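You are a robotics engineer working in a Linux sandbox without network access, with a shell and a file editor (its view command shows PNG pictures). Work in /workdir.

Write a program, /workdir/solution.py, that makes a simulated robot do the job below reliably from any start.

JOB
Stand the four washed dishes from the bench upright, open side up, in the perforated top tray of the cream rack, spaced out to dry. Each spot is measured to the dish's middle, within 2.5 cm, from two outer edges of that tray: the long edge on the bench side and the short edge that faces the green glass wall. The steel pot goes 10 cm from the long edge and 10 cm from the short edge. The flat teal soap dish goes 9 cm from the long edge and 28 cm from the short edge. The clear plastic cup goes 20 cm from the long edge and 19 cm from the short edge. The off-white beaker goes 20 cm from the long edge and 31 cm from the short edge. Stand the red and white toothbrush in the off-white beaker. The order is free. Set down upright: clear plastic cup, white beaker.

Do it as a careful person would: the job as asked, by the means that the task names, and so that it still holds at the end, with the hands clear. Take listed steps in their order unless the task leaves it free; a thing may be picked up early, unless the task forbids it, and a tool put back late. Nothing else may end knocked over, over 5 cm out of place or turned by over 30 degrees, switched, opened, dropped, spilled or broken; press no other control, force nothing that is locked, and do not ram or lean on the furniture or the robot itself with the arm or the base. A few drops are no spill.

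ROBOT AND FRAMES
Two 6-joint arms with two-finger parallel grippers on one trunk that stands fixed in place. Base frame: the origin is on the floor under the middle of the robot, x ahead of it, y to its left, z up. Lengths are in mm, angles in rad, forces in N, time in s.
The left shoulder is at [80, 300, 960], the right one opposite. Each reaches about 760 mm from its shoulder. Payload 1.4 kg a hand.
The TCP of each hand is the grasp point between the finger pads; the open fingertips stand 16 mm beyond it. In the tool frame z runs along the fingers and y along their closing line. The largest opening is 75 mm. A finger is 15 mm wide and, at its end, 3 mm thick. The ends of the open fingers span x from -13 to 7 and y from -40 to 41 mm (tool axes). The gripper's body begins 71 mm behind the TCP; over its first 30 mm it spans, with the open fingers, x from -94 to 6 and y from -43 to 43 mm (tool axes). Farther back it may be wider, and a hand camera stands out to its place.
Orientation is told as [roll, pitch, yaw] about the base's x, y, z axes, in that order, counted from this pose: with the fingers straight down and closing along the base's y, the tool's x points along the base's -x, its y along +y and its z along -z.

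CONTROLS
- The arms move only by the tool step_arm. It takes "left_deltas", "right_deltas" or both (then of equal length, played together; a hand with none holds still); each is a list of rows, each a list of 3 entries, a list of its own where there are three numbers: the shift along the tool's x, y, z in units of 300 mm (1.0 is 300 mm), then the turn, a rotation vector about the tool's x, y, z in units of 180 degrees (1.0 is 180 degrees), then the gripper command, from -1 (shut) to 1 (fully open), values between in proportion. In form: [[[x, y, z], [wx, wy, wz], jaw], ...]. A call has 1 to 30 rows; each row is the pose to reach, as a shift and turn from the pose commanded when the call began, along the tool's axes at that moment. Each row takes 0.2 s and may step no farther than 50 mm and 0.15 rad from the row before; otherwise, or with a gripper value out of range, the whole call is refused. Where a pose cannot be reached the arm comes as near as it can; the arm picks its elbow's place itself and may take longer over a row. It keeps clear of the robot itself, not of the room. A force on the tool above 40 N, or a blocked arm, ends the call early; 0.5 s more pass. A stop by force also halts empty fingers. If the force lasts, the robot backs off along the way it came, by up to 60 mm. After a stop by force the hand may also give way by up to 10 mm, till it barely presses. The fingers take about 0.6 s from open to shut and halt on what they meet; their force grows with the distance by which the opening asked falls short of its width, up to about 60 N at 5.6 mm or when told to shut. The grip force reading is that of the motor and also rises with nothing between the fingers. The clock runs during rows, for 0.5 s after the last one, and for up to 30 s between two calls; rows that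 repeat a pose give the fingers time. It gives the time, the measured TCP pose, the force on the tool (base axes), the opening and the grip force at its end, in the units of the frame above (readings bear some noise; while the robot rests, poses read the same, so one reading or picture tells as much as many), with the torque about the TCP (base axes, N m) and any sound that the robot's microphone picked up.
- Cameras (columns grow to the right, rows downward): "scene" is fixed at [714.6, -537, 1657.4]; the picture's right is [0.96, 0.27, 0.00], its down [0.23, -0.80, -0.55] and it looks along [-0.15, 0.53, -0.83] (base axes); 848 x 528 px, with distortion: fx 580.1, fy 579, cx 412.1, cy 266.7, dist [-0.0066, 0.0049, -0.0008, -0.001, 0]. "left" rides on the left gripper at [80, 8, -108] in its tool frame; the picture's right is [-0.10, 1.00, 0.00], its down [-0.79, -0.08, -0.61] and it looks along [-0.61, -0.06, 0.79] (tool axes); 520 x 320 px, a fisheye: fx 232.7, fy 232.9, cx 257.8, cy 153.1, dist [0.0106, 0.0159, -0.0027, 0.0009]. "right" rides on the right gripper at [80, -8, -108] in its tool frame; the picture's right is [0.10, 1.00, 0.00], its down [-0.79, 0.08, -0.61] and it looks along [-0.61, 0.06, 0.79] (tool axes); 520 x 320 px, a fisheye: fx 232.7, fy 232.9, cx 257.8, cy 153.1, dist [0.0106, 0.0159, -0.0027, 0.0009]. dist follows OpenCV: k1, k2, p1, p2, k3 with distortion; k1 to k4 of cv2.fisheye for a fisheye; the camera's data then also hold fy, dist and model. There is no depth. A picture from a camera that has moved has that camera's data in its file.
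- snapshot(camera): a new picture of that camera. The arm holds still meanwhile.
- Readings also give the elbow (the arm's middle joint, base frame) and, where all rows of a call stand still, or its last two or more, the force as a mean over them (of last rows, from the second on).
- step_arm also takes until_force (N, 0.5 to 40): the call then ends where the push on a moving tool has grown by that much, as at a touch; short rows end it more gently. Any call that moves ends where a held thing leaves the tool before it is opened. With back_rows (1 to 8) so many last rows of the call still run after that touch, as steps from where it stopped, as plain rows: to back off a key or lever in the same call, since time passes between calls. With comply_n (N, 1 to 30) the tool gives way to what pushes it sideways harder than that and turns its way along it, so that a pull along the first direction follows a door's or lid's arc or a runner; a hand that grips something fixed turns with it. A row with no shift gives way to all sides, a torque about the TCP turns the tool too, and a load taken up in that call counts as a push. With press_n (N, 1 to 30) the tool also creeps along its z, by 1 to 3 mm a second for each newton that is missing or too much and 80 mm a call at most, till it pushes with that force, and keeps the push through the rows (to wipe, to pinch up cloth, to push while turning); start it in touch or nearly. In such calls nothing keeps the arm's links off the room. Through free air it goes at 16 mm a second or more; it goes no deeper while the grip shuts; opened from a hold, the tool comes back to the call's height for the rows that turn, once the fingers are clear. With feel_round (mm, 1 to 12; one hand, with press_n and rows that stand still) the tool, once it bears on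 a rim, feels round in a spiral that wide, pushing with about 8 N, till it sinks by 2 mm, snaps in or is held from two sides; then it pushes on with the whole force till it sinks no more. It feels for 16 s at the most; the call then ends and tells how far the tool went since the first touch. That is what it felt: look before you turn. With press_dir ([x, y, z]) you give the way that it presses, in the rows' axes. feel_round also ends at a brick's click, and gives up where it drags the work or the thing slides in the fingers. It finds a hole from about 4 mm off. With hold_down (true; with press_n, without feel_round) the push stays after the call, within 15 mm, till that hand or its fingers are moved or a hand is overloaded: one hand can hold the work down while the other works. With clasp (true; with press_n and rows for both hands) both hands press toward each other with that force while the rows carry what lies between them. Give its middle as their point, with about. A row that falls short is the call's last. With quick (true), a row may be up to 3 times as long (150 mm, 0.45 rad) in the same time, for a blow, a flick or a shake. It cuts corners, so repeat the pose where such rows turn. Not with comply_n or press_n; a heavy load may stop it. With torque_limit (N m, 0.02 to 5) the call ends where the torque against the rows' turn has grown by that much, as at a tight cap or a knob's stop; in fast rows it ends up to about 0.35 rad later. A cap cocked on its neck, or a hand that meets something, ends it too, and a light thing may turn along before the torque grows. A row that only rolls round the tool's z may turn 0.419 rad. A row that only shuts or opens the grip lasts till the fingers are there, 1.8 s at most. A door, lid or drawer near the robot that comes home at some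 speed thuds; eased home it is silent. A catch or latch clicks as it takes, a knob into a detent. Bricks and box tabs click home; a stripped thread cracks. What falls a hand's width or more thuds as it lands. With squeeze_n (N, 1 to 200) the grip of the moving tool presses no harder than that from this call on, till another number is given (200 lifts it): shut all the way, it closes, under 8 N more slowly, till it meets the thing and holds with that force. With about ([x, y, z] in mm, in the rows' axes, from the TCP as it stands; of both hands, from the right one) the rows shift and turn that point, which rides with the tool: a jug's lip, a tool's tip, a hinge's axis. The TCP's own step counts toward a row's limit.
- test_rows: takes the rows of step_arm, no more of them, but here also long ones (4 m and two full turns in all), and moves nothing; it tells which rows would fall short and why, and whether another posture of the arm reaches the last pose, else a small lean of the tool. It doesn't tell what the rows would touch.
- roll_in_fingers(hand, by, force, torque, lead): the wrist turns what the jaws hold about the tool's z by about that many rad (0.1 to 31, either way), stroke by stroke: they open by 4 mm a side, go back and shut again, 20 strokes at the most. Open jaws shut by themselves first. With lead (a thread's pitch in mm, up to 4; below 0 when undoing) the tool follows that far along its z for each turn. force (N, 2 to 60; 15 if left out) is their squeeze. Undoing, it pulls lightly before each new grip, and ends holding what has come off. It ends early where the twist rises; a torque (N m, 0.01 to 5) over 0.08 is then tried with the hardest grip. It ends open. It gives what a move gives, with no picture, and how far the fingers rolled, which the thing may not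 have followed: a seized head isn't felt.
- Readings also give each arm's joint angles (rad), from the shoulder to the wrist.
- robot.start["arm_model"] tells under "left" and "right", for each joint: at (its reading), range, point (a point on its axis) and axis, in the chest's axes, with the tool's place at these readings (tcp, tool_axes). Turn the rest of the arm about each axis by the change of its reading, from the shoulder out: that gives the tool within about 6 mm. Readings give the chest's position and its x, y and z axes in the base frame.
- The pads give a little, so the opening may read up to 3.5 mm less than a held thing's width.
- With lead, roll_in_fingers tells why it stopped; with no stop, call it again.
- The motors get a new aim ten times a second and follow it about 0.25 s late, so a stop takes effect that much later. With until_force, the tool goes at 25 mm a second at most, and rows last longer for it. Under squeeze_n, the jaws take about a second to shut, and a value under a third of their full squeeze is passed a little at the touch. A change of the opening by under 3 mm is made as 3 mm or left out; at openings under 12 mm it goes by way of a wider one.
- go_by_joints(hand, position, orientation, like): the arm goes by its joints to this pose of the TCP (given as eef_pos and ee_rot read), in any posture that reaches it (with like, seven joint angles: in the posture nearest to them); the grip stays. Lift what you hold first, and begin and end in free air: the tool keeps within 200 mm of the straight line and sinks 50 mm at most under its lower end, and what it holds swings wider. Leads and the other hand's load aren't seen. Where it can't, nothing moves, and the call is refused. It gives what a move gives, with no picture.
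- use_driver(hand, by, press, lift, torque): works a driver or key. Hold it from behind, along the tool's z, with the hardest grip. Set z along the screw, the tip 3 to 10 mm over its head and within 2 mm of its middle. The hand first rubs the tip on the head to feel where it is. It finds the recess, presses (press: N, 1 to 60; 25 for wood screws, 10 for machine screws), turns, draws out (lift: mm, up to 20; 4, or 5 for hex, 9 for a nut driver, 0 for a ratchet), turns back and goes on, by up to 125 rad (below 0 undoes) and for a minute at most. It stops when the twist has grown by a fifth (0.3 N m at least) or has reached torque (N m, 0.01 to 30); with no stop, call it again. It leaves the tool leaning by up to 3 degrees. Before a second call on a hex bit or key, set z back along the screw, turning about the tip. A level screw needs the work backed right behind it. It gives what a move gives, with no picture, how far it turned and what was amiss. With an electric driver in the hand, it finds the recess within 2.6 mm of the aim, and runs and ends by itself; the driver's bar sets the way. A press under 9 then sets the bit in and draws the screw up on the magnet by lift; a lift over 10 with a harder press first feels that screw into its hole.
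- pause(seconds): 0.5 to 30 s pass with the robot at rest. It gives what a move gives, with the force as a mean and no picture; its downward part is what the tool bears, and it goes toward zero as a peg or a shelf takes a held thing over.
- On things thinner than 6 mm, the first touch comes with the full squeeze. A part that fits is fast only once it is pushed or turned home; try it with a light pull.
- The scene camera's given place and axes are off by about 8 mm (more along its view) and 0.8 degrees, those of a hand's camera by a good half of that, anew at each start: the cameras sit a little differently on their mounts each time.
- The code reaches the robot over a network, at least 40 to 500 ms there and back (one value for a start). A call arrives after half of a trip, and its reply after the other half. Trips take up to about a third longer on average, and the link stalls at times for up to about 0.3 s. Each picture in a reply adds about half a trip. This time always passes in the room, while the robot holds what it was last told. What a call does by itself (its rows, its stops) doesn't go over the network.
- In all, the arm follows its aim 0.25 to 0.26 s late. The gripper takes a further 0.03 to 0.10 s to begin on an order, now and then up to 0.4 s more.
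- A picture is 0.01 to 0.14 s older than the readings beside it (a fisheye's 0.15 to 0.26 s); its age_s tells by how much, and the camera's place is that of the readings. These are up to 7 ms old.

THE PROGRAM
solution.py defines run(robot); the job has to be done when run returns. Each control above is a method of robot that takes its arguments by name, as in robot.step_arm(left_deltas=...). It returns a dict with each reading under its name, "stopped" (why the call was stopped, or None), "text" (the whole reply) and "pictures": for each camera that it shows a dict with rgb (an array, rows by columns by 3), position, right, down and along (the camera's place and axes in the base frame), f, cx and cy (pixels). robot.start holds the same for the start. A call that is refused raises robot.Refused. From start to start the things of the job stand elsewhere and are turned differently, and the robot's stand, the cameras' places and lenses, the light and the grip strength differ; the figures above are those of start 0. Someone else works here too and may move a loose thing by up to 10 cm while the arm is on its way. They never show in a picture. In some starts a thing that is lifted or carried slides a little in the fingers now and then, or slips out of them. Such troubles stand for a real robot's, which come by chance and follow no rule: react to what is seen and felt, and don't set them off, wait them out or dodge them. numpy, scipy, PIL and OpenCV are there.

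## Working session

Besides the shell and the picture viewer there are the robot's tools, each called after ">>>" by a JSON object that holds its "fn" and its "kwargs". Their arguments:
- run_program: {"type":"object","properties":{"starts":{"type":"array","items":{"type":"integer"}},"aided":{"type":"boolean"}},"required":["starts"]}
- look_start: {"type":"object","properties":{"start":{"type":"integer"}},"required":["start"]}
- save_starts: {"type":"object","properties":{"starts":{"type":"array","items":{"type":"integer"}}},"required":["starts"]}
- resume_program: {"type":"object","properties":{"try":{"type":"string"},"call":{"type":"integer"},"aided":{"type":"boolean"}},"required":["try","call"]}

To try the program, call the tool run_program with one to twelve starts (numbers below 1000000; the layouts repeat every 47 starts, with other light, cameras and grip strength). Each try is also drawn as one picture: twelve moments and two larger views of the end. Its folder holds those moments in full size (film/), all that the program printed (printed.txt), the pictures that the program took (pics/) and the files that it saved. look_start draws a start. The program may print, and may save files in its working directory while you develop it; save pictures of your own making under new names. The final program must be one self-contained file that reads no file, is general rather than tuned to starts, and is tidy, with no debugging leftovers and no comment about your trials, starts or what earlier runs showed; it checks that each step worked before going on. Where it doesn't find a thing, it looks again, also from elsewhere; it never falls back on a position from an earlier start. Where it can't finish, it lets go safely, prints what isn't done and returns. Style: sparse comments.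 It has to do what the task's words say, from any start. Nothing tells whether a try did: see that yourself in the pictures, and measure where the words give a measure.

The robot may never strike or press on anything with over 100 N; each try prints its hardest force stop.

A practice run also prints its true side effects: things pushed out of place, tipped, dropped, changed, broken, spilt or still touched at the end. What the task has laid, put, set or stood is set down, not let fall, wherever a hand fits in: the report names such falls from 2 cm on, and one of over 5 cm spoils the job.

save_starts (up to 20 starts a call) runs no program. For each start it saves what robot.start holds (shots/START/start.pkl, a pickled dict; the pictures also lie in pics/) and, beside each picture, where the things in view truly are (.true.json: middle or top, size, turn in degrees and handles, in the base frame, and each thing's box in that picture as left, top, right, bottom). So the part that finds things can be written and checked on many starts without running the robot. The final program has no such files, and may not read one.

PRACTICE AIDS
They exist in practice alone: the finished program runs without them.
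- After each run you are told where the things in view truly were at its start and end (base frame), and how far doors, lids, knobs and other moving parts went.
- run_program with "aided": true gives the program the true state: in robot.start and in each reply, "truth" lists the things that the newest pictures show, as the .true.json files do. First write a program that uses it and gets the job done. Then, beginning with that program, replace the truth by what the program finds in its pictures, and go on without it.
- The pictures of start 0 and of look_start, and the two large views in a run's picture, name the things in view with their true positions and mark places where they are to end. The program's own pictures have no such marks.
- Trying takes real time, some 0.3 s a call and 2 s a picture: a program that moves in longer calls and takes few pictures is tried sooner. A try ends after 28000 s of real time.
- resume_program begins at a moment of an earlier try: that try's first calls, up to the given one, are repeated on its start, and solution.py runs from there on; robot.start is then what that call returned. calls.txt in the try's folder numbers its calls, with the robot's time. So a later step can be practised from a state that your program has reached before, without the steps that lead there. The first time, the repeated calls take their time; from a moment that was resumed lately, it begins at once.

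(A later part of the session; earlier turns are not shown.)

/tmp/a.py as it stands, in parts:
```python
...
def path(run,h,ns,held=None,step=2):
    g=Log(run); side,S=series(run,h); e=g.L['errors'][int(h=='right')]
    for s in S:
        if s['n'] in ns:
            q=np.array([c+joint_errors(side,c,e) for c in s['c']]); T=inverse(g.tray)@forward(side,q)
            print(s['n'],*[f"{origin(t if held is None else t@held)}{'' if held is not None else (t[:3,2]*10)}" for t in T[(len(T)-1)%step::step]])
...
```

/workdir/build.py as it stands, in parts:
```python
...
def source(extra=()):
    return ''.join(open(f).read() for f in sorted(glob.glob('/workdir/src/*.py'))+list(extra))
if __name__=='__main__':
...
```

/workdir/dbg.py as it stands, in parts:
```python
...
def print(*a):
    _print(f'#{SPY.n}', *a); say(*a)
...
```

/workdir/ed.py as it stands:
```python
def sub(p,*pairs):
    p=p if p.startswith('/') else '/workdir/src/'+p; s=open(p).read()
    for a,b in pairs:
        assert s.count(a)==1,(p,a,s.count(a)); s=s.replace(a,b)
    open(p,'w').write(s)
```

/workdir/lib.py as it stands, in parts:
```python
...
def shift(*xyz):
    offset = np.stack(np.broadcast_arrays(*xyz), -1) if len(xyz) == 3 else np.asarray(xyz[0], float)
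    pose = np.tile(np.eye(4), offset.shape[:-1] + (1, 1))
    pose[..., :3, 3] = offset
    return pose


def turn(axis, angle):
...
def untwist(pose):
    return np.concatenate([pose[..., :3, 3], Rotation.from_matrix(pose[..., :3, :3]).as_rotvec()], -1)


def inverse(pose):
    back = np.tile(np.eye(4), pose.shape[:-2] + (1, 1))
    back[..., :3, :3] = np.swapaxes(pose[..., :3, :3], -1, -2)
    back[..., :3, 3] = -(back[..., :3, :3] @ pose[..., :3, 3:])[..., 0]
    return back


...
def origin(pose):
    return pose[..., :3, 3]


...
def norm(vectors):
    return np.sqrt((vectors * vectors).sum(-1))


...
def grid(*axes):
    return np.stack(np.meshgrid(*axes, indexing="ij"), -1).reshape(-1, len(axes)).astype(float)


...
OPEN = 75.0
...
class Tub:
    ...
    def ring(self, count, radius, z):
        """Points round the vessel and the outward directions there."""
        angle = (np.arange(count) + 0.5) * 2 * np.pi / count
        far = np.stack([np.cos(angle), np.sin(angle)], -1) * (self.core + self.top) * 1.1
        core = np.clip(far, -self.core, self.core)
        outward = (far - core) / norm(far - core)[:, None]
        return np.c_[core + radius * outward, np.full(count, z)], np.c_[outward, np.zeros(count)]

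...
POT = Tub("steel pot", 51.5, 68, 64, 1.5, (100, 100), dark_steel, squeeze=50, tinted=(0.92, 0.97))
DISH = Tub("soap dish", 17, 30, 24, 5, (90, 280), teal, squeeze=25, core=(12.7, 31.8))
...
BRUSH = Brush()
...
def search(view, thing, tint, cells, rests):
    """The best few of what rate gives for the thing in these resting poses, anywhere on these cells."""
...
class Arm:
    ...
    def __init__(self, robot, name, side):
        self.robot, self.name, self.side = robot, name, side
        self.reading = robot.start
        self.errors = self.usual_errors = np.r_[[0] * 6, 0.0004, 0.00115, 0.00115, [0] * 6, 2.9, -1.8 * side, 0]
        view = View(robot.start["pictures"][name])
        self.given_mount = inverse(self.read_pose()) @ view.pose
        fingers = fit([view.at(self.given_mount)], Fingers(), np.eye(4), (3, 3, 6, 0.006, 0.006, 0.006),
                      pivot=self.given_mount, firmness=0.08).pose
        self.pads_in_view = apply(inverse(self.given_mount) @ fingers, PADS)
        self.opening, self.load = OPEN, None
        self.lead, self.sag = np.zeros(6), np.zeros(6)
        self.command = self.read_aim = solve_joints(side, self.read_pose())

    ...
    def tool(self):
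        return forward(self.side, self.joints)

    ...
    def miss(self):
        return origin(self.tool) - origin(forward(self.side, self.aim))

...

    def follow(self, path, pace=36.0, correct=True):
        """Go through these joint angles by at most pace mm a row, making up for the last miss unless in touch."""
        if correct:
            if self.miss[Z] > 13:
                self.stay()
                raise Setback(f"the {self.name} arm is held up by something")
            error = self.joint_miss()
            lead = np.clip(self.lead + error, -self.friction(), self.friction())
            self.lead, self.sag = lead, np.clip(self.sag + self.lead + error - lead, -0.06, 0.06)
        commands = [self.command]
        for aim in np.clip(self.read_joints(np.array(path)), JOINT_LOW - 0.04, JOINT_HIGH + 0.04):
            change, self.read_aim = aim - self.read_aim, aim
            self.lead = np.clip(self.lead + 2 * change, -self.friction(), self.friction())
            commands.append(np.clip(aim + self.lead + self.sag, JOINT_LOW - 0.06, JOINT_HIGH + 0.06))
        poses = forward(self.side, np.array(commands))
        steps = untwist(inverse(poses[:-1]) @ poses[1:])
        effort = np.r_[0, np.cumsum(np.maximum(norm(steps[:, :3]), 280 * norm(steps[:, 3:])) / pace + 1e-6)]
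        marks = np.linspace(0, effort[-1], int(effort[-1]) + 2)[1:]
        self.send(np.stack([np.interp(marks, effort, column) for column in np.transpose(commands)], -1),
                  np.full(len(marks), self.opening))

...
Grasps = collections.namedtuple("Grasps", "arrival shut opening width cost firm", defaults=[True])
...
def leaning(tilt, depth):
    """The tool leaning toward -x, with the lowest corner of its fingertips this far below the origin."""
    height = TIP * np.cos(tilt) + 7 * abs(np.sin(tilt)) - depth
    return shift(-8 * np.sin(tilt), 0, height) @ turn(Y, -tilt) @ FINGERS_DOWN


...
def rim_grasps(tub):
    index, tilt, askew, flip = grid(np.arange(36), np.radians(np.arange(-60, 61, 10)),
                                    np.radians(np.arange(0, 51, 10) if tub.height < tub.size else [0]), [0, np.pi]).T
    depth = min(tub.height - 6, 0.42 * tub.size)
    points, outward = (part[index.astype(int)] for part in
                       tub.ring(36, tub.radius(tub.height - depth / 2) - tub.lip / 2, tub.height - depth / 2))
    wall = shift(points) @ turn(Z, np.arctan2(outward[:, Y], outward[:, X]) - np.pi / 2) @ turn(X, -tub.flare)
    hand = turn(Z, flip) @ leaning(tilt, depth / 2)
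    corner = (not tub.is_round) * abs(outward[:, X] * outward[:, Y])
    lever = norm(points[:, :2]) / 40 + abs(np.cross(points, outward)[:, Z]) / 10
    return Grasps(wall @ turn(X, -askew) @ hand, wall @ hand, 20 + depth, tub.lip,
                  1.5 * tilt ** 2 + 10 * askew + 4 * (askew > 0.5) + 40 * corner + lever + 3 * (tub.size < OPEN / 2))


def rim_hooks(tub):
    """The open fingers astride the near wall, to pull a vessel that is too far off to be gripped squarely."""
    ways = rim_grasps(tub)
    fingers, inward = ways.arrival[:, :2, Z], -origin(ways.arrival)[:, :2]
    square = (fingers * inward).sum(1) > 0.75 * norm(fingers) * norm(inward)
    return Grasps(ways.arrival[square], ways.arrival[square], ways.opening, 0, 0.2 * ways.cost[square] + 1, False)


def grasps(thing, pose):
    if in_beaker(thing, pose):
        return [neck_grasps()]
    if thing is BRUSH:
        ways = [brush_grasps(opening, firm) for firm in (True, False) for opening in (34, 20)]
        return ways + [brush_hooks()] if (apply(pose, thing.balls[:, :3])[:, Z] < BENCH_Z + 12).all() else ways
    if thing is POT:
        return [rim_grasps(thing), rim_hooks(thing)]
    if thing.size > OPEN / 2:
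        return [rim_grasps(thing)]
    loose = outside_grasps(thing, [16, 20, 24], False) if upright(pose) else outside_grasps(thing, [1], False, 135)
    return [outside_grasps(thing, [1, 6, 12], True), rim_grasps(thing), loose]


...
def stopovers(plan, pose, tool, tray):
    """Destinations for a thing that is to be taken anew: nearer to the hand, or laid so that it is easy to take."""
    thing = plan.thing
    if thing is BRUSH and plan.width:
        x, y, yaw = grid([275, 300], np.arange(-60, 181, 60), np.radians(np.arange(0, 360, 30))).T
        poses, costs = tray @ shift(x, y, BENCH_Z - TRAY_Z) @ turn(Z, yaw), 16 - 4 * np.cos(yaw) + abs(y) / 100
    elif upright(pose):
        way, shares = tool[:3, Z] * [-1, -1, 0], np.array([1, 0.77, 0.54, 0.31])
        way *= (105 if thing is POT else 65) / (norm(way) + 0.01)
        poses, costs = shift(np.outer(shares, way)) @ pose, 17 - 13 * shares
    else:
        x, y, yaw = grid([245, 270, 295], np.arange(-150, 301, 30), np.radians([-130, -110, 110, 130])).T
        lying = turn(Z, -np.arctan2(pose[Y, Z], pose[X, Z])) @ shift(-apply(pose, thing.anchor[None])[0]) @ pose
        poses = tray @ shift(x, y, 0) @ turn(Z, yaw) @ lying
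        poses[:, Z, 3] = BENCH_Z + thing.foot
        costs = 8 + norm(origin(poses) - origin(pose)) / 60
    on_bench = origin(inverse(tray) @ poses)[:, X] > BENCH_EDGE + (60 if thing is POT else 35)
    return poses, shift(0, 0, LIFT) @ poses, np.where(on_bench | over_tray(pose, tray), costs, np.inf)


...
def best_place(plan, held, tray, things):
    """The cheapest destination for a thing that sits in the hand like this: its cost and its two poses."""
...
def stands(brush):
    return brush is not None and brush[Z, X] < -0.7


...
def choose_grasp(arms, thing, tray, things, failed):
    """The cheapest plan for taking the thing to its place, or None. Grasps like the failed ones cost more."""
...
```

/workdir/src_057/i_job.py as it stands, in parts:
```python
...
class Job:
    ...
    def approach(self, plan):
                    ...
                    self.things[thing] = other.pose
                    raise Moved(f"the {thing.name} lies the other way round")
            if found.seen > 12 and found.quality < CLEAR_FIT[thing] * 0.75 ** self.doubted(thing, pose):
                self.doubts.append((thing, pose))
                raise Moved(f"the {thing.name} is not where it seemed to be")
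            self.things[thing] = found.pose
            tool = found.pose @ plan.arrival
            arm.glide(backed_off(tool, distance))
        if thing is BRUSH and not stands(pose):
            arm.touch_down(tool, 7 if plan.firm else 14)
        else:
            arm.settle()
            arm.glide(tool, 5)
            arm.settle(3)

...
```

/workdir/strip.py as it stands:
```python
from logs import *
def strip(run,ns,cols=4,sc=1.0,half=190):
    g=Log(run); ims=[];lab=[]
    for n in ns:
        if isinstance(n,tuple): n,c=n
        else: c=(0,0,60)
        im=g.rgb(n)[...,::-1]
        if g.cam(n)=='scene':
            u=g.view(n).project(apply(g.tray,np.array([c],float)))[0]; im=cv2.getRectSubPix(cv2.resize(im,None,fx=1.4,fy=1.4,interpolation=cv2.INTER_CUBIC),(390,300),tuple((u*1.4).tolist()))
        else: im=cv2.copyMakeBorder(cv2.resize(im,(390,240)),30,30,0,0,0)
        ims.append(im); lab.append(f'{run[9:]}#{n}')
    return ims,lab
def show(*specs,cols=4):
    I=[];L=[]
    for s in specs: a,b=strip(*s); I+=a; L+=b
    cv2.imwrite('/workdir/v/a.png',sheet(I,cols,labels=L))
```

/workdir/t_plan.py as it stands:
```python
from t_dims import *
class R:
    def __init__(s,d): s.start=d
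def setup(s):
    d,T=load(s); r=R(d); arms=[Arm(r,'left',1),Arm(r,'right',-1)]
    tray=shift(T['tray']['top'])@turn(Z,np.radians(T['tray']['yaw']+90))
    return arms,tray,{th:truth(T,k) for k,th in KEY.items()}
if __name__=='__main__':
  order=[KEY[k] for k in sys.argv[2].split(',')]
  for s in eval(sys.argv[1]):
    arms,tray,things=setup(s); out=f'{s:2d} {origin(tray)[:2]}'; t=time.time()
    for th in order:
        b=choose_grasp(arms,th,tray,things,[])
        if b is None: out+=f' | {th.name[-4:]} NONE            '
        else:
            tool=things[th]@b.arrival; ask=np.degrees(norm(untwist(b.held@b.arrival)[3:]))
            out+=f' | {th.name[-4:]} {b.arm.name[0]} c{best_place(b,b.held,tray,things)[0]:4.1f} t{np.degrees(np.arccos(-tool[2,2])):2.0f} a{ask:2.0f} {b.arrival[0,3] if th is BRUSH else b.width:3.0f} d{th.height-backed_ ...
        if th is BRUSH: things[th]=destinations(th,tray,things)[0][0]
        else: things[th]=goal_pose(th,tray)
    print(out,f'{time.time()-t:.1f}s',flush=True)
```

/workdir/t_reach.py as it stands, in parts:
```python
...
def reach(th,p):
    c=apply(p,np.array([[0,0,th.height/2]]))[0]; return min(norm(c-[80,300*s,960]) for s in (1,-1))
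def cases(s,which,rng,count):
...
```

```bash
cd /workdir && awk -F'[# ]' '$2>=155 && $2<=215' runs/058_start10154/dbg.txt | cut -c1-230; echo; awk -F'[# ]' '$2>=158 && $2<=195' runs/058_start10222/dbg.txt | cut -c1-230
```

```text
#155    send 6 miss [0.6 0.3 0.4] F [-2.8, -3.6, -3.6] gap 34.3
#156    send 12 miss [-0.9 -1.2 -1. ] F [-2.9, -3.2, -3.4] gap 34.3
#157 SURVEY [('dish', [43.0, 88.0, 0.0], 'err [0.2 0.4 0.5] tilt 0/0'), ('beaker', [-56.0, 113.0, 0.0], 'err [ 0.7  0.1 -0.8] tilt 0/0'), ('pot', [287.0, -210.0, -20.0], 'err [-0.5 -0.4 -0.2] tilt 0/0'), ('toothbrush', [-68.0, 105
#157 PLAN steel pot ('right', 'firm True open 48.56 place 0.0 tilt 30 askew 0', [-57.0, 35.0, 41.0])
#158    send 10 miss [ 0.3 -2.4  0.4] F [-11.5, 0.3, -4.4] gap 49.0
#159    send 5 miss [1.5 0.2 0.3] F [-15.5, -2.7, -2.0] gap 49.0
#161 unchanged -0.05 [287.0, -210.0, 6.0]
#161 the steel pot has been moved
#162    send 4 miss [1.7 1.1 0.7] F [-8.9, -1.7, -1.8] gap 49.0
#162 grip 48.56 gap 49.0 F 0.3 miss [1.7 1.1 0.7]
#163    send 4 miss [1.9 1.6 2.5] F [13.5, 1.6, 1.9] gap 49.0
#164    send 4 miss [-0.9 -0.2 -1.8] F [3.7, 0.5, -0.3] gap 49.0
#165    send 14 miss [-0.7  0.8 -0.9] F [5.3, -2.2, 2.8] gap 49.0
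#166 locate steel pot  stayed 0.05 ([328.0, -283.0, -20.0], 'upright', np.True_, 'surprise', False)
#166 SURVEY [('dish', [43.0, 89.0, 0.0], 'err [0.2 0.7 0.5] tilt 0/0'), ('beaker', [-56.0, 113.0, 0.0], 'err [ 1.2 -0.4 -0.8] tilt 0/0'), ('pot', [328.0, -283.0, -20.0], 'err [-0.4 -0.5 -0.2] tilt 0/0'), ('toothbrush', [-64.0, 102
#166 PLAN steel pot ('right', 'firm True open 48.56 place 0.0 tilt 40 askew 0', [-51.0, 43.0, 40.0])
#167    send 10 miss [-0.8  0.2  0.1] F [-12.0, 1.4, -2.7] gap 49.0
#168    send 5 miss [-0.7 -1.5 -0.5] F [-16.0, -0.3, -2.0] gap 49.0
#170 unchanged 0.59 [328.0, -283.0, 6.0]
#170 fit 1 steel pot q 0.41 seen 23 ev 6.6 moved [-4.3  0.5 -7.8  0.   0.   0. ] err [-4.7 -0.  -8. ] tilt 0/0
#171    send 3 miss [-0.3 -0.2  0.9] F [-10.9, -0.1, -0.2] gap 49.0
#173 unchanged 0.47 [323.0, -283.0, -2.0]
#173 fit 1 steel pot q 0.43 seen 26 ev 7.8 moved [0.  0.4 0.4 0.  0.  0. ] err [-4.7  0.4 -7.6] tilt 0/0
#174    send 2 miss [0.6 0.5 0. ] F [-9.0, -0.1, -0.3] gap 49.0
#175    send 3 miss [1.6 1.2 0.4] F [-8.7, -1.3, 0.4] gap 49.0
#176    send 1 miss [3.4 1.  1.4] F [0.3, 0.3, 1.9] gap 7.0
#176 grip 0 gap 7.0 F 55.2 miss [3.4 1.  1.4]
#177    send 10 miss [ -9.8   0.4 -21. ] F [8.4, -0.3, -4.7] gap 6.7
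#178    send 5 miss [-2.   1.3  3.2] F [6.4, 1.1, -3.0] gap 6.7
#180 fit 2 steel pot q 0.49 seen 45 ev 15.8 moved [-5.4  2.9 -1.4  1.6  4.8  1.8] err [-1.2 -0.9 -3.2] tilt 3/5
#180 fit 2 steel pot q 0.48 seen 45 ev 15.7 moved [-7.8  1.6 -2.6 -0.3  7.  -2.6] err [-2.6 -1.4 -4.4] tilt 3/7
#181 STOPPED stopped in row 5 (right hand): the held thing left the tool; the commanded pose is now the measured one
#181 TEXT ['stopped in row 5 (right hand): the held thing left the tool; the commanded pose is now the measured one']
#181 the steel pot has slipped out of the fingers
#182    send 4 miss [-0.1  0.1  0.1] F [-4.8, 0.2, -1.7] gap 49.0
#182 grip 48.56 gap 49.0 F 0.0 miss [-0.1  0.1  0.1]
#183    send 6 miss [ 7.1  1.4 22.6] F [5.3, 1.2, 0.6] gap 49.0
#183 the right arm is held up by something
#184    send 16 miss [ 7.8 -5.8 12.8] F [4.9, -2.1, 3.3] gap 49.0
#185 locate steel pot  stayed 0.05 ([295.0, -223.0, -20.0], 'upright', np.True_, 'surprise', False)
#185 SURVEY [('dish', [43.0, 89.0, 0.0], 'err [0.2 0.7 0.5] tilt 0/0'), ('beaker', [-56.0, 112.0, 0.0], 'err [ 1.4 -0.5 -0.8] tilt 0/0'), ('pot', [295.0, -223.0, -20.0], 'err [-0.3 -0.8 -0.2] tilt 0/0'), ('toothbrush', [-63.0, 101
#185 PLAN steel pot ('right', 'firm True open 48.56 place 0.0 tilt 40 askew 0', [-33.0, 58.0, 40.0])
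#186    send 11 miss [-1.2  1.8  8.3] F [-9.6, -0.6, -2.5] gap 49.0
#187    send 6 miss [ 0.5 -0.1 -0.5] F [-4.8, -1.6, 0.2] gap 49.0
#189 unchanged 0.56 [295.0, -223.0, 6.0]
#189 fit 1 steel pot q 0.39 seen 25 ev 6.4 moved [-3.2  0.7 -5.6  0.   0.   0. ] err [-3.5 -0.  -5.8] tilt 0/0
#190    send 3 miss [-0.6 -0.6 -0.1] F [-7.6, -1.9, 0.0] gap 49.0
#192 unchanged 0.4 [291.0, -222.0, 0.0]
#192 fit 1 steel pot q 0.41 seen 26 ev 7.4 moved [-0.7  0.4 -0.2  0.   0.   0. ] err [-4.3  0.4 -6. ] tilt 0/0
#193    send 2 miss [-0.2 -0.4 -0.5] F [-9.8, -2.4, 0.5] gap 49.0
#194    send 3 miss [1.7 1.3 1.8] F [-9.0, -2.8, 0.5] gap 49.0
#195    send 1 miss [2.9 0.5 2.1] F [-6.0, -2.1, 0.9] gap 5.5
#195 grip 0 gap 5.5 F 54.8 miss [2.9 0.5 2.1]
#196    send 11 miss [ -8.6  -1.9 -18.2] F [-7.7, -3.1, -5.6] gap 5.3
#197    send 5 miss [-3.5  0.5 -1.6] F [1.6, 0.5, -3.7] gap 5.3
#199 fit 2 steel pot q 0.45 seen 45 ev 14.3 moved [ 0.6  3.  -6.1  2.4  0.6  3.6] err [ 2.4 -1.2 -4.1] tilt 4/3
#199 fit 2 steel pot q 0.44 seen 45 ev 13.8 moved [-5.9  4.3 -5.   3.1  6.2  2.9] err [-1.6 -0.1 -3.1] tilt 4/8
#200    send 15 miss [-2.6 -2.  -1.2] F [2.4, 1.5, -2.2] gap 5.3
#201    send 7 miss [ 1.  -0.1  3.3] F [4.9, 1.4, -2.4] gap 5.3
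#203 fit 2 steel pot q 0.41 seen 45 ev 12.1 moved [-6.5 -4.   1.   0.6  1.1 -3.7] err [ 1.7 -0.7 -1.1] tilt 1/1
#203 fit 2 steel pot q 0.41 seen 45 ev 12.2 moved [-6.4 -3.9  1.1  0.9  1.2 -5.9] err [ 1.8 -0.6 -0.9] tilt 1/1
#204    send 1 miss [0.4 0.5 3.1] F [5.7, 3.2, -1.0] gap 5.3
#205    send 6 miss [0.4 1.3 3.9] F [0.0, -0.7, 0.3] gap 5.3
#206    send 1 miss [ 0.3  0.7 -0.2] F [-1.0, 1.0, -1.0] gap 5.3
#207    send 2 miss [0.2 0.9 0.2] F [-0.2, 0.3, 0.3] gap 5.3
#208    send 1 miss [1.6 1.6 3.1] F [-0.8, 0.0, 0.2] gap 5.3
#209    send 1 miss [3.2 3.  6.7] F [-0.1, -1.7, 2.7] gap 5.3
#210    send 1 miss [-0.1  1.1  0.3] F [-0.9, -0.7, -0.3] gap 5.3
#210 down [ 3.1  4.1 -0. ]
#211    send 4 miss [6.8 5.4 4.8] F [-1.5, -0.7, -1.0] gap 48.2
#211 grip 48.56 gap 48.2 F 0.1 miss [6.8 5.4 4.8]
#212    send 3 miss [4.2 4.7 7.3] F [3.3, 2.6, -0.7] gap 48.2
#213    send 3 miss [ 0.6 -0.7  2.4] F [1.6, 3.2, -2.4] gap 48.2
#214    send 17 miss [0.3 0.1 3.3] F [1.7, -0.7, -0.9] gap 48.2
#215 unchanged 0.58 [0.0, -0.0, 0.0]
#215 SURVEY [('dish', [43.0, 89.0, 0.0], 'err [0.1 0.7 0.5] tilt 0/0'), ('beaker', [-56.0, 113.0, 0.0], 'err [ 1.4 -0.5 -0.8] tilt 0/0'), ('pot', [38.0, -87.0, 0.0], 'err [ 3.1 -1.3 -0.2] tilt 0/0'), ('toothbrush', [-63.0, 101.0, 
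#215 Everything is in place.
#215 time 503 cpu 63

#158    send 6 miss [-0.7 -0.8  1.3] F [1.1, -3.4, -1.1] gap 34.3
#159    send 26 miss [-1.4 -2.   1.5] F [2.7, -1.0, -0.3] gap 34.3
#160 SURVEY [('dish', [45.0, 85.0, 0.0], 'err [-0.9 -3.1  0.5] tilt 0/0'), ('beaker', [-62.0, 117.0, 0.0], 'err [ 0.2 -0.4 -0.8] tilt 0/0'), ('pot', [288.0, -210.0, -20.0], 'err [-0.   0.3 -0.2] tilt 0/0'), ('toothbrush', [-54.0, 
#160 PLAN steel pot ('right', 'firm True open 48.56 place 0.0 tilt 30 askew 0', [-32.0, 58.0, 41.0])
#161    send 9 miss [-3.2  3.2 -0.7] F [-9.0, 0.6, -2.0] gap 48.3
#162    send 4 miss [3.4 3.1 3.4] F [4.7, 0.5, 1.6] gap 48.3
#164 fit 1 steel pot q 0.42 seen 25 ev 7.2 moved [ 4.9 -3.  -1.5  0.   0.   0. ] err [ 4.9 -2.7 -1.8] tilt 0/0
#165    send 3 miss [-0.8  1.8  0.4] F [-3.8, -0.1, 0.2] gap 48.3
#167 fit 1 steel pot q 0.45 seen 26 ev 8.4 moved [ 0.3 -2.8 -0.9  0.   0.   0. ] err [ 5.3 -5.5 -2.7] tilt 0/0
#168    send 2 miss [0.6 2.4 0.4] F [-11.5, -1.0, -0.8] gap 48.3
#169    send 1 miss [ 2.   0.5 -0.7] F [-5.1, 0.9, 0.1] gap 48.3
#170    send 1 miss [ 0.5 -1.5 -3.9] F [5.9, 0.7, 1.3] gap 48.3
#171    send 1 miss [-1.3 -0.  -3.8] F [9.3, 0.2, 0.1] gap 48.3
#172    send 4 miss [-0.4 -0.9 -0.7] F [-2.2, -0.6, -0.1] gap 48.3
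#173    send 1 miss [ 1.4  0.1 -0.1] F [13.9, 1.0, 2.8] gap 7.4
#173 grip 0 gap 7.4 F 48.0 miss [ 1.4  0.1 -0.1]
#174    send 10 miss [-10.6  -0.7 -17.9] F [-0.1, 1.1, -5.3] gap 7.1
#175    send 5 miss [-1.4  0.5  9.5] F [8.2, 0.6, -2.3] gap 7.1
#176    send 2 miss [ 1.6  0.5 10.8] F [-7.8, -1.0, -2.0] gap 7.1
#177    send 3 miss [1.7 0.1 1.6] F [-10.3, -0.1, -3.0] gap 7.1
#179 fit 2 steel pot q 0.34 seen 40 ev 8.0 moved [ 2.7  2.4 -2.   1.1 -0.6  1. ] err [10.6 -1.   3. ] tilt 2/1
#179 fit 2 steel pot q 0.41 seen 37 ev 10.3 moved [-9.5  4.3 -1.5  1.2  3.4 -1. ] err [0.2 0.9 3.4] tilt 2/3
#180    send 12 miss [-0.4 -3.4  1.6] F [8.5, 0.7, 1.0] gap 7.1
#181    send 8 miss [2.9 1.1 1.6] F [5.9, 0.8, -1.0] gap 7.1
#183 fit 2 steel pot q 0.40 seen 42 ev 11.2 moved [ 6.2  0.4  1.3 -0.3 -3.4 -0. ] err [-2.9  0.2 -0.7] tilt 3/4
#183 fit 2 steel pot q 0.45 seen 39 ev 12.1 moved [ 8.6  1.2  4.2  2.6 -2.5  1.5] err [-1.1  2.4  2.2] tilt 3/3
#184    send 2 miss [0.8 2.  1. ] F [-5.1, -1.2, -4.3] gap 7.1
#185    send 6 miss [0.4 0.9 0.5] F [0.0, 0.8, 1.1] gap 6.9
#186    send 2 miss [2.1 0.6 3.2] F [-3.3, 0.2, -0.8] gap 6.9
#187    send 1 miss [4.2 1.1 5.5] F [0.1, 0.8, 4.3] gap 6.9
#188    send 1 miss [0.2 0.5 0.1] F [-3.2, -0.1, -0.8] gap 6.9
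#188 down [4.4 1.6 2.1]
#189    send 4 miss [6.5 2.1 2.2] F [0.6, -0.5, -2.0] gap 49.0
#189 grip 48.56 gap 49.0 F 0.0 miss [6.5 2.1 2.2]
#190    send 3 miss [5.2 2.3 5.9] F [-1.4, 1.3, -3.7] gap 49.0
#191    send 2 miss [4.9 1.  5.3] F [0.0, 0.4, -1.2] gap 49.0
#192    send 17 miss [ 0.1 -0.7  6.3] F [0.0, -0.5, -3.1] gap 49.0
#193 SURVEY [('dish', [45.0, 85.0, 0.0], 'err [-0.8 -3.   0.5] tilt 0/0'), ('beaker', [-62.0, 117.0, 0.0], 'err [ 0.2 -0.3 -0.8] tilt 0/0'), ('pot', [40.0, -86.0, 0.0], 'err [-0.2 -0.7 -0.2] tilt 0/0'), ('toothbrush', [-54.0, 106.
#193 Everything is in place.
#193 time 389 cpu 54
```

```bash
cd /workdir && cat t_dishplan.py; cat t_grips.py | head -30; cat t_reach4.py | head -50; nproc; grep -h "PLAN soap dish" runs/04[0-9]*/dbg.txt runs/03*/dbg.txt runs/02[3-9]*/dbg.txt runs/05*/dbg.txt 2>/dev/null | grep -o "askew [0-9]*" | sort | uniq -c
```

```text
from t_plan import *
import multiprocessing as mp
def desc(arms,tray,things):
    b=choose_grasp(arms,DISH,tray,things,[])
    if b is None: return 'NONE'
    p=origin(inverse(b.held)); corner=(abs(p[:2])-DISH.core>6).all()
    tool=things[DISH]@b.arrival; ask=np.degrees(norm(untwist(b.held@b.arrival)[3:]))
    return f"{b.arm.name[0]} t{np.degrees(np.arccos(-tool[2,2])):2.0f} a{ask:2.0f} at {p.round()[:2].tolist()} {'CORNER' if corner else ''} {'' if b.firm else 'drag'}"
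def one(s):
    arms,tray,things=setup(s); return s,origin(things[DISH]).round()[:2].tolist(),desc(arms,tray,things)
if __name__=='__main__':
    with mp.Pool(2) as p:
        for r in p.map(one,range(47)):
            if len(sys.argv)<2 or 'CORNER' in r[2] or 'drag' in r[2] or 'NONE' in r[2] or ' a 0' not in r[2]: print(*r)
import re,glob,sys,numpy as np
rows=[];M=[]
for f in sorted(glob.glob('runs/*/dbg.txt')):
    if f[5:8]<sys.argv[1] or f[5:8] in('027','028','029','031','032'): continue
    L=open(f).read().split('\n'); plan=None; load=False
    for i,l in enumerate(L):
        if 'PLAN' in l: plan=l; load=False
        m=re.search(r'grip 0 gap (\S+) F \S+ miss \[(.*)\]',l)
        if m and plan:
            load=True
            fit=[x for x in L[i:i+9] if ' fit 2' in x][1:2]; t=re.search(r'PLAN (\w+ ?\w*) .*tilt (\d+) askew (\d+)',plan)
            q=re.search(r'q (\S+).*moved \[(.*?)\]',fit[0]) if fit else None
            rows.append((t[1],int(t[3]),int(t[2]),f[5:8]+'/'+f.split('start')[1].split('/')[0],l.split()[0],float(m[1]),np.array(m[2].split(),float),q and q[1],q and q[2]))
        if re.search(r'grip [1-9]',l): load=False
        m=re.search(r'send (\d+) miss \[(.*?)\]',l)
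        if m and plan and float(m[2].split()[2])>9: M.append((f[5:8]+'/'+f.split('start')[1].split('/')[0],l.split()[0],plan.split('PLAN ')[1][:9],load,int(m[1]),float(m[2].split()[2])))
for r in sorted(rows,key=lambda r:r[:3]):
    if r[1]>=20 and 'tooth' not in r[0] and 'pot' in r[0]: print(*r)
import collections
print(collections.Counter((r[0],r[1]) for r in rows))
print([r[:7] for r in rows if r[6][2]>6 and 'pot' not in r[0]])
print([m for m in M if m[0] not in('044/7180','044/7189')])
from t_reach import *
C=pickle.load(open('/tmp/far.pkl','rb')); N={t.name:t for t in THINGS}; S={}; t=time.time()
for r,s,tray,th in C[::2]:
    if s not in S: S[s]=setup(s)[0]
    things={N[k]:v for k,v in th.items()}; out=f'{r:.0f} {s:2d}'
    for k in range(4):
        b=choose_grasp(S[s],BRUSH,tray,things,[])
        if b is None: out+=' NONE'; break
        c,end,_=best_place(b,b.held,tray,things); tool=things[BRUSH]@b.arrival
        out+=f' | {b.arm.name[0]} {"firm" if b.firm else "drag"} {b.arrival[0,3]:.0f} t{np.degrees(np.arccos(-tool[2,2])):.0f} p{c:.0f}'
        if b.firm: break
        out+=f' {(origin(end)-origin(things[BRUSH]))[:2].round()}'; things[BRUSH]=end
    print(out)
print(time.time()-t)
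2
     45 askew 0
     11 askew 10
     10 askew 20
      8 askew 30
```

```bash
cd /workdir && python3 - <<'E'
import glob,re
for f in sorted(glob.glob('runs/0*/dbg.txt')):
    if int(f[5:8])<23: continue
    L=open(f).read().split('\n')
    for i,l in enumerate(L):
        m=re.search(r"PLAN soap dish \('(\w+)', 'firm (\w+) open \S+ place \S+ tilt (\d+) askew (\d+)', (.*)\)",l)
        if m and int(m[4])>0:
            out=[]
            for k in L[i+1:]:
                if 'PLAN' in k or 'SURVEY' in k: break
                if 'grip 0' in k: out.append(re.search(r'gap \S+',k)[0])
                elif re.search('missed|STOPPED|held up|moved$|sit in|cannot',k): out.append(k[:50])
            print(f[5:20],m[3],m[4],m[5],out)
E
python3 - <<'E'
import cv2,numpy as np,glob,sys
sys.path.insert(0,'/workdir')
from strip import *
show(('058_start10092',[39,(40,(261,251,0)),42,(43,(261,251,0)),(54,(261,251,0))]),cols=3)
E
```

```text
023_start2360/d 39 20 [-45.0, -6.0, 20.0] ['gap 2.0']
023_start2459/d 31 10 [-44.0, 7.0, 22.0] ['gap 1.9']
023_start2605/d 31 10 [-44.0, -5.0, 22.0] ['gap 1.9']
025_start2360/d 35 10 [-44.0, -3.0, 22.0] ['gap 2.0']
026_start2459/d 31 10 [-44.0, -5.0, 22.0] ['gap 1.9']
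026_start3040/d 40 20 [-46.0, -7.0, 21.0] ['gap 1.9']
026_start3090/d 35 10 [-44.0, 9.0, 22.0] ['gap 1.9']
026_start3187/d 43 20 [-46.0, 9.0, 21.0] ['gap 2.1']
026_start3235/d 40 20 [-46.0, 7.0, 21.0] ['gap 2.2']
026_start3380/d 29 10 [-44.0, 6.0, 21.0] ['gap 2.0']
030_start4717/d 39 20 [-45.0, 6.0, 20.0] ['#43 the soap dish has been moved']
030_start4771/d 31 10 [-44.0, -7.0, 22.0] ['gap 2.2']
030_start4852/d 39 20 [-45.0, -6.0, 20.0] ['gap 2.1']
030_start4953/d 35 10 [-44.0, 9.0, 22.0] ['gap 2.3']
030_start4987/d 35 10 [-44.0, -3.0, 22.0] ['gap 2.2']
030_start5122/d 39 20 [-45.0, -6.0, 20.0] ['gap 2.1']
047_start5349/d 40 20 [-46.0, 7.0, 21.0] ['gap 2.2']
047_start5545/d 39 20 [-45.0, -6.0, 20.0] ['#43 the soap dish has been moved']
047_start5594/d 40 20 [-46.0, -5.0, 21.0] ['gap 1.8', '#53 STOPPED stopped in row 7 (left hand): the held']
047_start5741/d 29 10 [-44.0, -6.0, 21.0] ['gap 2.1']
055_start5741/d 29 10 [-44.0, -6.0, 21.0] ['gap 2.1']
055_start9434/d 52 30 [-24.0, -65.0, 20.0] ['gap 2.0']
056_start128/db 52 30 [-24.0, -65.0, 20.0] ['gap 1.9']
056_start34/dbg 52 30 [-24.0, -65.0, 20.0] ['gap 2.0']
056_start81/dbg 52 30 [-24.0, -65.0, 20.0] ['gap 0.0', '#50 the fingers missed the soap dish']
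056_start81/dbg 49 30 [-4.0, 66.0, 19.0] ['gap 2.2']
056_start9434/d 52 30 [-24.0, -65.0, 20.0] ['#40 the beaker has been moved']
056_start9434/d 50 30 [-32.0, -61.0, 19.0] ['gap 11.2', '#59 STOPPED stopped in row 3 (right hand): the hel']
058_start10092/ 52 30 [-24.0, -65.0, 20.0] ['#49 STOPPED stopped in row 1 (right hand): the hel']
```

```bash
cd /workdir && cat t_plan.py | head -40; cat t_reach.py | head -40; time python3 t_dishplan.py x
```

```text
from t_dims import *
class R:
    def __init__(s,d): s.start=d
def setup(s):
    d,T=load(s); r=R(d); arms=[Arm(r,'left',1),Arm(r,'right',-1)]
    tray=shift(T['tray']['top'])@turn(Z,np.radians(T['tray']['yaw']+90))
    return arms,tray,{th:truth(T,k) for k,th in KEY.items()}
if __name__=='__main__':
  order=[KEY[k] for k in sys.argv[2].split(',')]
  for s in eval(sys.argv[1]):
    arms,tray,things=setup(s); out=f'{s:2d} {origin(tray)[:2]}'; t=time.time()
    for th in order:
        b=choose_grasp(arms,th,tray,things,[])
        if b is None: out+=f' | {th.name[-4:]} NONE            '
        else:
            tool=things[th]@b.arrival; ask=np.degrees(norm(untwist(b.held@b.arrival)[3:]))
            out+=f' | {th.name[-4:]} {b.arm.name[0]} c{best_place(b,b.held,tray,things)[0]:4.1f} t{np.degrees(np.arccos(-tool[2,2])):2.0f} a{ask:2.0f} {b.arrival[0,3] if th is BRUSH else b.width:3.0f} d{th.height-backed_off(b.arrival,0)[2,3]:2.0f}{"" if b.firm else "!"}'
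        if th is BRUSH: things[th]=destinations(th,tray,things)[0][0]
        else: things[th]=goal_pose(th,tray)
    print(out,f'{time.time()-t:.1f}s',flush=True)
from t_plan import *
ORDER=[DISH,CUP,BEAKER,BRUSH,POT]
def reach(th,p):
    c=apply(p,np.array([[0,0,th.height/2]]))[0]; return min(norm(c-[80,300*s,960]) for s in (1,-1))
def cases(s,which,rng,count):
    arms,tray,things=setup(s)
    for i,th in enumerate(ORDER):
        if th in which:
          n=0
          while n<count:
            a=rng.uniform(0,2*np.pi); d=rng.uniform(50,100); p=shift(d*np.cos(a),d*np.sin(a),0)@things[th]
            others={k:v for k,v in things.items() if k is not th}
            b=placed(p,th.balls)
            if apply(inverse(tray),b[:,:3])[:,0].min()<BENCH_EDGE or clearance(b,tray,others,sink=60)<12: continue
            n+=1; yield arms,tray,{**others,th:p},th,d,np.degrees(a)
        things[th]=destinations(th,tray,things)[0][0] if th is BRUSH else goal_pose(th,tray)
if __name__=='__main__':
    R=collections.defaultdict(list); which=[KEY[k] for k in sys.argv[2].split(',')]
    I=collections.defaultdict(list)
    for s in eval(sys.argv[1]):
        for th,p in setup(s)[2].items(): I[th.name].append(round(reach(th,p)))
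        for arms,tray,things,th,d,a in cases(s,which,np.random.default_rng(s),int(sys.argv[3])):
            b=choose_grasp(arms,th,tray,things,[])
            R[th.name].append((round(reach(th,things[th])),'none' if b is None else 'firm' if b.firm else 'draw',s,round(d),round(a)))
    for k,v in R.items():
        print(k,'initial max',sorted(I[k])[-4:],collections.Counter(x[1] for x in v),'within 762:',collections.Counter(x[1] for x in v if x[0]<=762)); print('   ',sorted((x[0],x[2],x[3],x[4]) for x in v if x[1]=='none'))
0 [748.0, 224.0] l t35 a10 at [-42.0, 9.0]  
1 [788.0, 324.0] l t40 a20 at [-42.0, -5.0]  
7 [708.0, 211.0] l t29 a10 at [-42.0, -6.0]  
9 [748.0, 245.0] l t35 a10 at [-42.0, 9.0]  
10 [745.0, 254.0] l t35 a10 at [-42.0, 9.0]  
11 [773.0, 286.0] l t39 a20 at [-42.0, 6.0]  
13 [784.0, 208.0] l t43 a20 at [-42.0, 9.0]  
15 [729.0, 230.0] l t31 a10 at [-42.0, -7.0]  
17 [754.0, 308.0] l t39 a20 at [-42.0, -6.0]  
18 [747.0, 241.0] l t35 a10 at [-42.0, 9.0]  
20 [735.0, 256.0] l t31 a10 at [-42.0, -5.0]  
24 [707.0, 261.0] l t31 a10 at [-42.0, -7.0]  
31 [784.0, 264.0] l t43 a20 at [-42.0, 9.0]  
32 [768.0, 291.0] l t40 a20 at [-42.0, -7.0]  
33 [745.0, 161.0] l t39 a20 at [-42.0, 6.0]  
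34 [815.0, -177.0] r t56 a10 at [-42.0, -35.0]  
38 [774.0, 251.0] l t40 a20 at [-42.0, -7.0]  
39 [769.0, 207.0] l t40 a20 at [-42.0, -5.0]  
43 [736.0, 209.0] l t29 a10 at [-42.0, 6.0]  
46 [777.0, 354.0] l t39 a20 at [-42.0, -6.0]  
real	0m14.928s
user	0m27.555s
sys	0m1.491s
```

View /workdir/v/a.png

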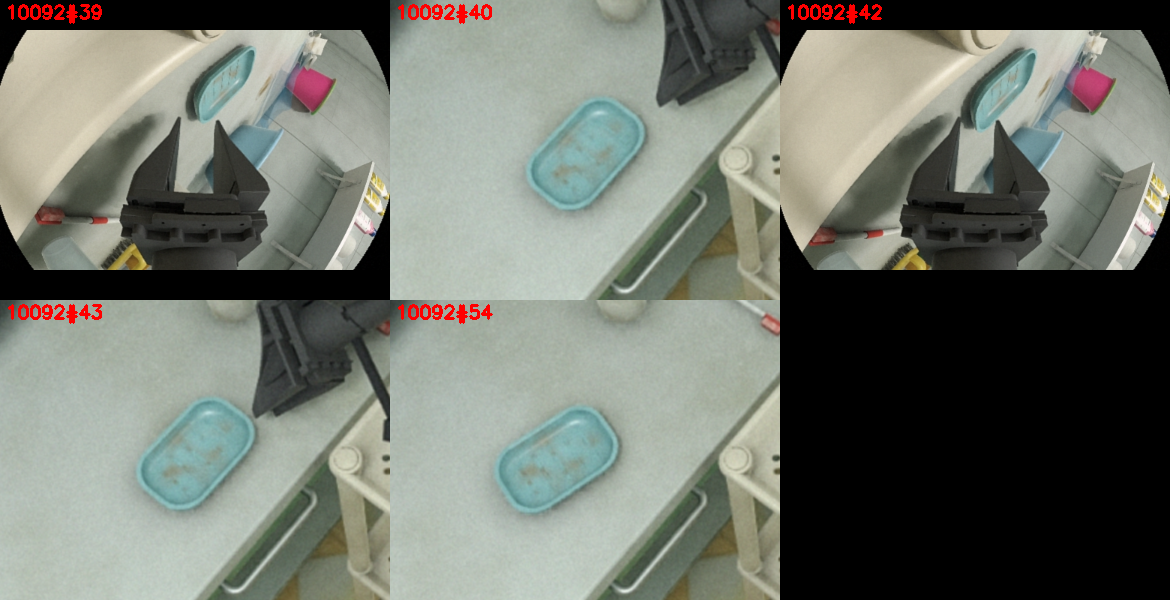

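```bash
cd /workdir && ls src && python3 - <<'E'
from ed import sub
import glob,os
def where(t): return [os.path.basename(f) for f in glob.glob('src/*.py') if t in open(f).read()][0]
sub(where('def rim_hooks'),
("""    corner = (not tub.is_round) * abs(outward[:, X] * outward[:, Y])
""","""    risk = 4 * (askew > 0.5) if tub.is_round else 20 * (askew > 0.5) + 60 * abs(outward[:, X] * outward[:, Y])
"""),
("""10 * askew + 4 * (askew > 0.5) + 40 * corner + lever""","""10 * askew + risk + lever"""),
("""def grasps(thing, pose):
""",'''def floor_hooks(tub):
    """The shut fingertips on the floor of a flat dish, to pull it by its near wall."""
    index, inset, lean, spin = grid(np.arange(36), [18, 26, 34], np.radians([20, 30, 38, 45, 51]),
                                    np.radians(np.arange(0, 360, 45))).T
    wall = tub.ring(36, tub.top, 9)[0][index.astype(int)]
    poses = (shift(wall) @ turn(Z, np.arctan2(-wall[:, Y], -wall[:, X])) @ shift(inset, 0, 0)
             @ turn(Y, -lean) @ turn(Z, spin) @ leaning(0, 0))
    return Grasps(poses, poses, 0, 0, 2 + inset / 10 + 3 * lean ** 2, False)


def grasps(thing, pose):
'''),
("""    if thing.size > OPEN / 2:
        return [rim_grasps(thing)]
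""","""    if thing is DISH:
        return [rim_grasps(thing), floor_hooks(thing)]
"""),
("""way *= (105 if thing is POT else 65)""","""way *= (105 if thing in (POT, DISH) else 65)"""),
("""(60 if thing is POT else 35)""","""(60 if thing in (POT, DISH) else 35)"""))
sub(where('def follow'),
("""            if self.miss[Z] > 13:
""","""            if self.miss[Z] > 13 and not self.rose:
"""),
("""        self.opening, self.load = OPEN, None
""","""        self.opening, self.load, self.rose = OPEN, None, False
"""),
("""        steps = untwist(inverse(poses[:-1]) @ poses[1:])
""","""        steps = untwist(inverse(poses[:-1]) @ poses[1:])
        self.rose = poses[-1, Z, 3] - poses[-2, Z, 3] > 0.6 * norm(steps[-1, :3]) + 2
"""))
sub('i_job.py',
("""        if thing is BRUSH and not stands(pose):
            arm.touch_down""","""        if (thing is BRUSH and not stands(pose)) or (thing is DISH and not plan.firm):
            arm.touch_down"""))
E
python3 build.py
cat > t_hook.py <<'E'
from t_reach import *
import multiprocessing as mp
def chain(arms,tray,things):
    out=''; things=dict(things); failed=[]
    for k in range(4):
        b=choose_grasp(arms,DISH,tray,things,failed)
        if b is None: return out+' NONE'
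        c,end,_=best_place(b,b.held,tray,things); tool=things[DISH]@b.arrival; ask=np.degrees(norm(untwist(b.held@b.arrival)[3:]))
        p=origin(inverse(b.held)); corner=(abs(p[:2])-DISH.core>2).all()
        out+=f' | {b.arm.name[0]} t{np.degrees(np.arccos(-tool[2,2])):.0f}'
        if b.firm: return out+f' a{ask:.0f} {p[:2].round().tolist()}'+' CORNER'*int(corner)
        out+=f' drag y{tool[2,1]:.1f} x{tool[2,0]:.1f} {norm(origin(end)-origin(things[DISH])):.0f} p{c:.0f}'; failed.append(b)
        things[DISH]=shift(.75*(origin(end)-origin(things[DISH])))@things[DISH]
    return out
def one(s):
    arms,tray,things=setup(s); R=[(round(reach(DISH,things[DISH])),s,'start',chain(arms,tray,things))]
    if s==34: R.append((0,s,'popped',chain(arms,tray,{**things,DISH:shift(846,-174,800)@turn(Z,np.radians(-60))})))
    for arms,tray,things,th,d,a in cases(s,[DISH],np.random.default_rng(s),int(sys.argv[1])):
        r=reach(DISH,things[DISH])
        if 700<r<800: R.append((round(r),s,'moved',chain(arms,tray,things)))
    return R
if __name__=='__main__':
    with mp.Pool(2) as p: R=sorted(sum(p.map(one,range(47)),[]))
    for r in R:
        if r[2]!='start' or 'drag' in r[3] or 'NONE' in r[3] or 'CORNER' in r[3] or r[0]>715: print(*r)
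E
time python3 t_hook.py 4
```

```text
a_geometry.py
b_camera.py
c_things.py
d_finding.py
e_arm.py
f_room.py
g_grasps.py
h_calibration.py
i_job.py
0 34 popped  NONE
589 2 start  | l t28 a0 [-15.0, 61.0] CORNER
698 28 start  | l t53 a0 [-18.0, -61.0] CORNER
703 1 moved  | l t53 a0 [-18.0, -61.0] CORNER
703 31 moved  | l t48 a20 [-42.0, -2.0]
706 41 moved  | l t40 a20 [-42.0, -5.0]
707 38 moved  | l t40 a20 [-42.0, 7.0]
710 17 moved  | l t39 a20 [-42.0, -6.0]
715 10 moved  | l t40 a20 [-42.0, 7.0]
715 46 moved  | l t39 a20 [-42.0, 6.0]
718 33 moved  | l t43 a20 [-42.0, -3.0]
721 31 start  | l t43 a20 [-42.0, 9.0]
724 1 start  | l t40 a20 [-42.0, -5.0]
724 17 moved  | l t43 a20 [-42.0, 9.0]
726 13 start  | l t43 a20 [-42.0, 9.0]
726 20 moved  | l t40 a20 [-42.0, -5.0]
726 25 moved  | l t48 a20 [-42.0, -2.0]
735 9 moved  | l t51 drag y-0.8 x-0.0 104 p4 | l t29 a10 [-42.0, 6.0]
736 0 moved  | l t51 drag y-0.8 x-0.0 104 p4 | l t29 a10 [-42.0, -6.0]
740 0 moved  | l t48 a20 [-42.0, 33.0]
740 7 moved  | l t51 drag y-0.8 x-0.0 104 p5 | l t29 a10 [-42.0, 6.0]
741 10 moved  | l t51 drag y-0.8 x-0.0 104 p7 | l t29 a10 [-42.0, 6.0]
742 39 moved  | l t51 drag y-0.8 x-0.0 104 p4 | l t29 a10 [-42.0, -6.0]
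748 32 moved  | l t50 a30 [-42.0, -7.0]
749 39 moved  | l t50 a30 [-42.0, -7.0]
750 28 moved  | l t50 a30 [-42.0, -7.0]
751 20 moved  | l t50 a30 [-42.0, -5.0]
753 35 moved  | l t56 a30 [-42.0, 22.0]
754 33 moved  | l t52 a30 [-42.0, 9.0]
756 9 moved  | l t52 a30 [-42.0, 9.0]
756 38 moved  | l t52 a30 [-42.0, 9.0]
757 1 moved  | l t52 a30 [-42.0, 9.0]
757 46 moved  | l t50 a30 [-42.0, -5.0]
758 13 moved  | l t52 a30 [-42.0, 9.0]
759 11 moved  | l t50 a30 [-42.0, -5.0]
760 34 start  | r t56 a10 [-42.0, -35.0] CORNER
760 38 moved  | l t52 a30 [-42.0, 9.0]
761 11 moved  | l t50 a30 [-42.0, -5.0]
761 28 moved  | l t52 a30 [-42.0, -9.0]
763 18 moved  | l t52 a30 [-42.0, 9.0]
763 28 moved  | l t60 a20 [-39.0, -45.0] CORNER
763 46 moved  | l t60 a20 [-39.0, -45.0] CORNER
766 31 moved  | l t56 a30 [-42.0, 36.0] CORNER
767 43 moved  | l t65 a30 [-42.0, -34.0]
768 11 moved  | l t56 a30 [-42.0, -36.0] CORNER
775 31 moved  | l t65 a30 [-39.0, -45.0] CORNER
782 34 moved  NONE
785 32 moved  NONE
789 1 moved  NONE
797 13 moved  NONE
real	0m34.553s
user	1m1.471s
sys	0m4.625s
```

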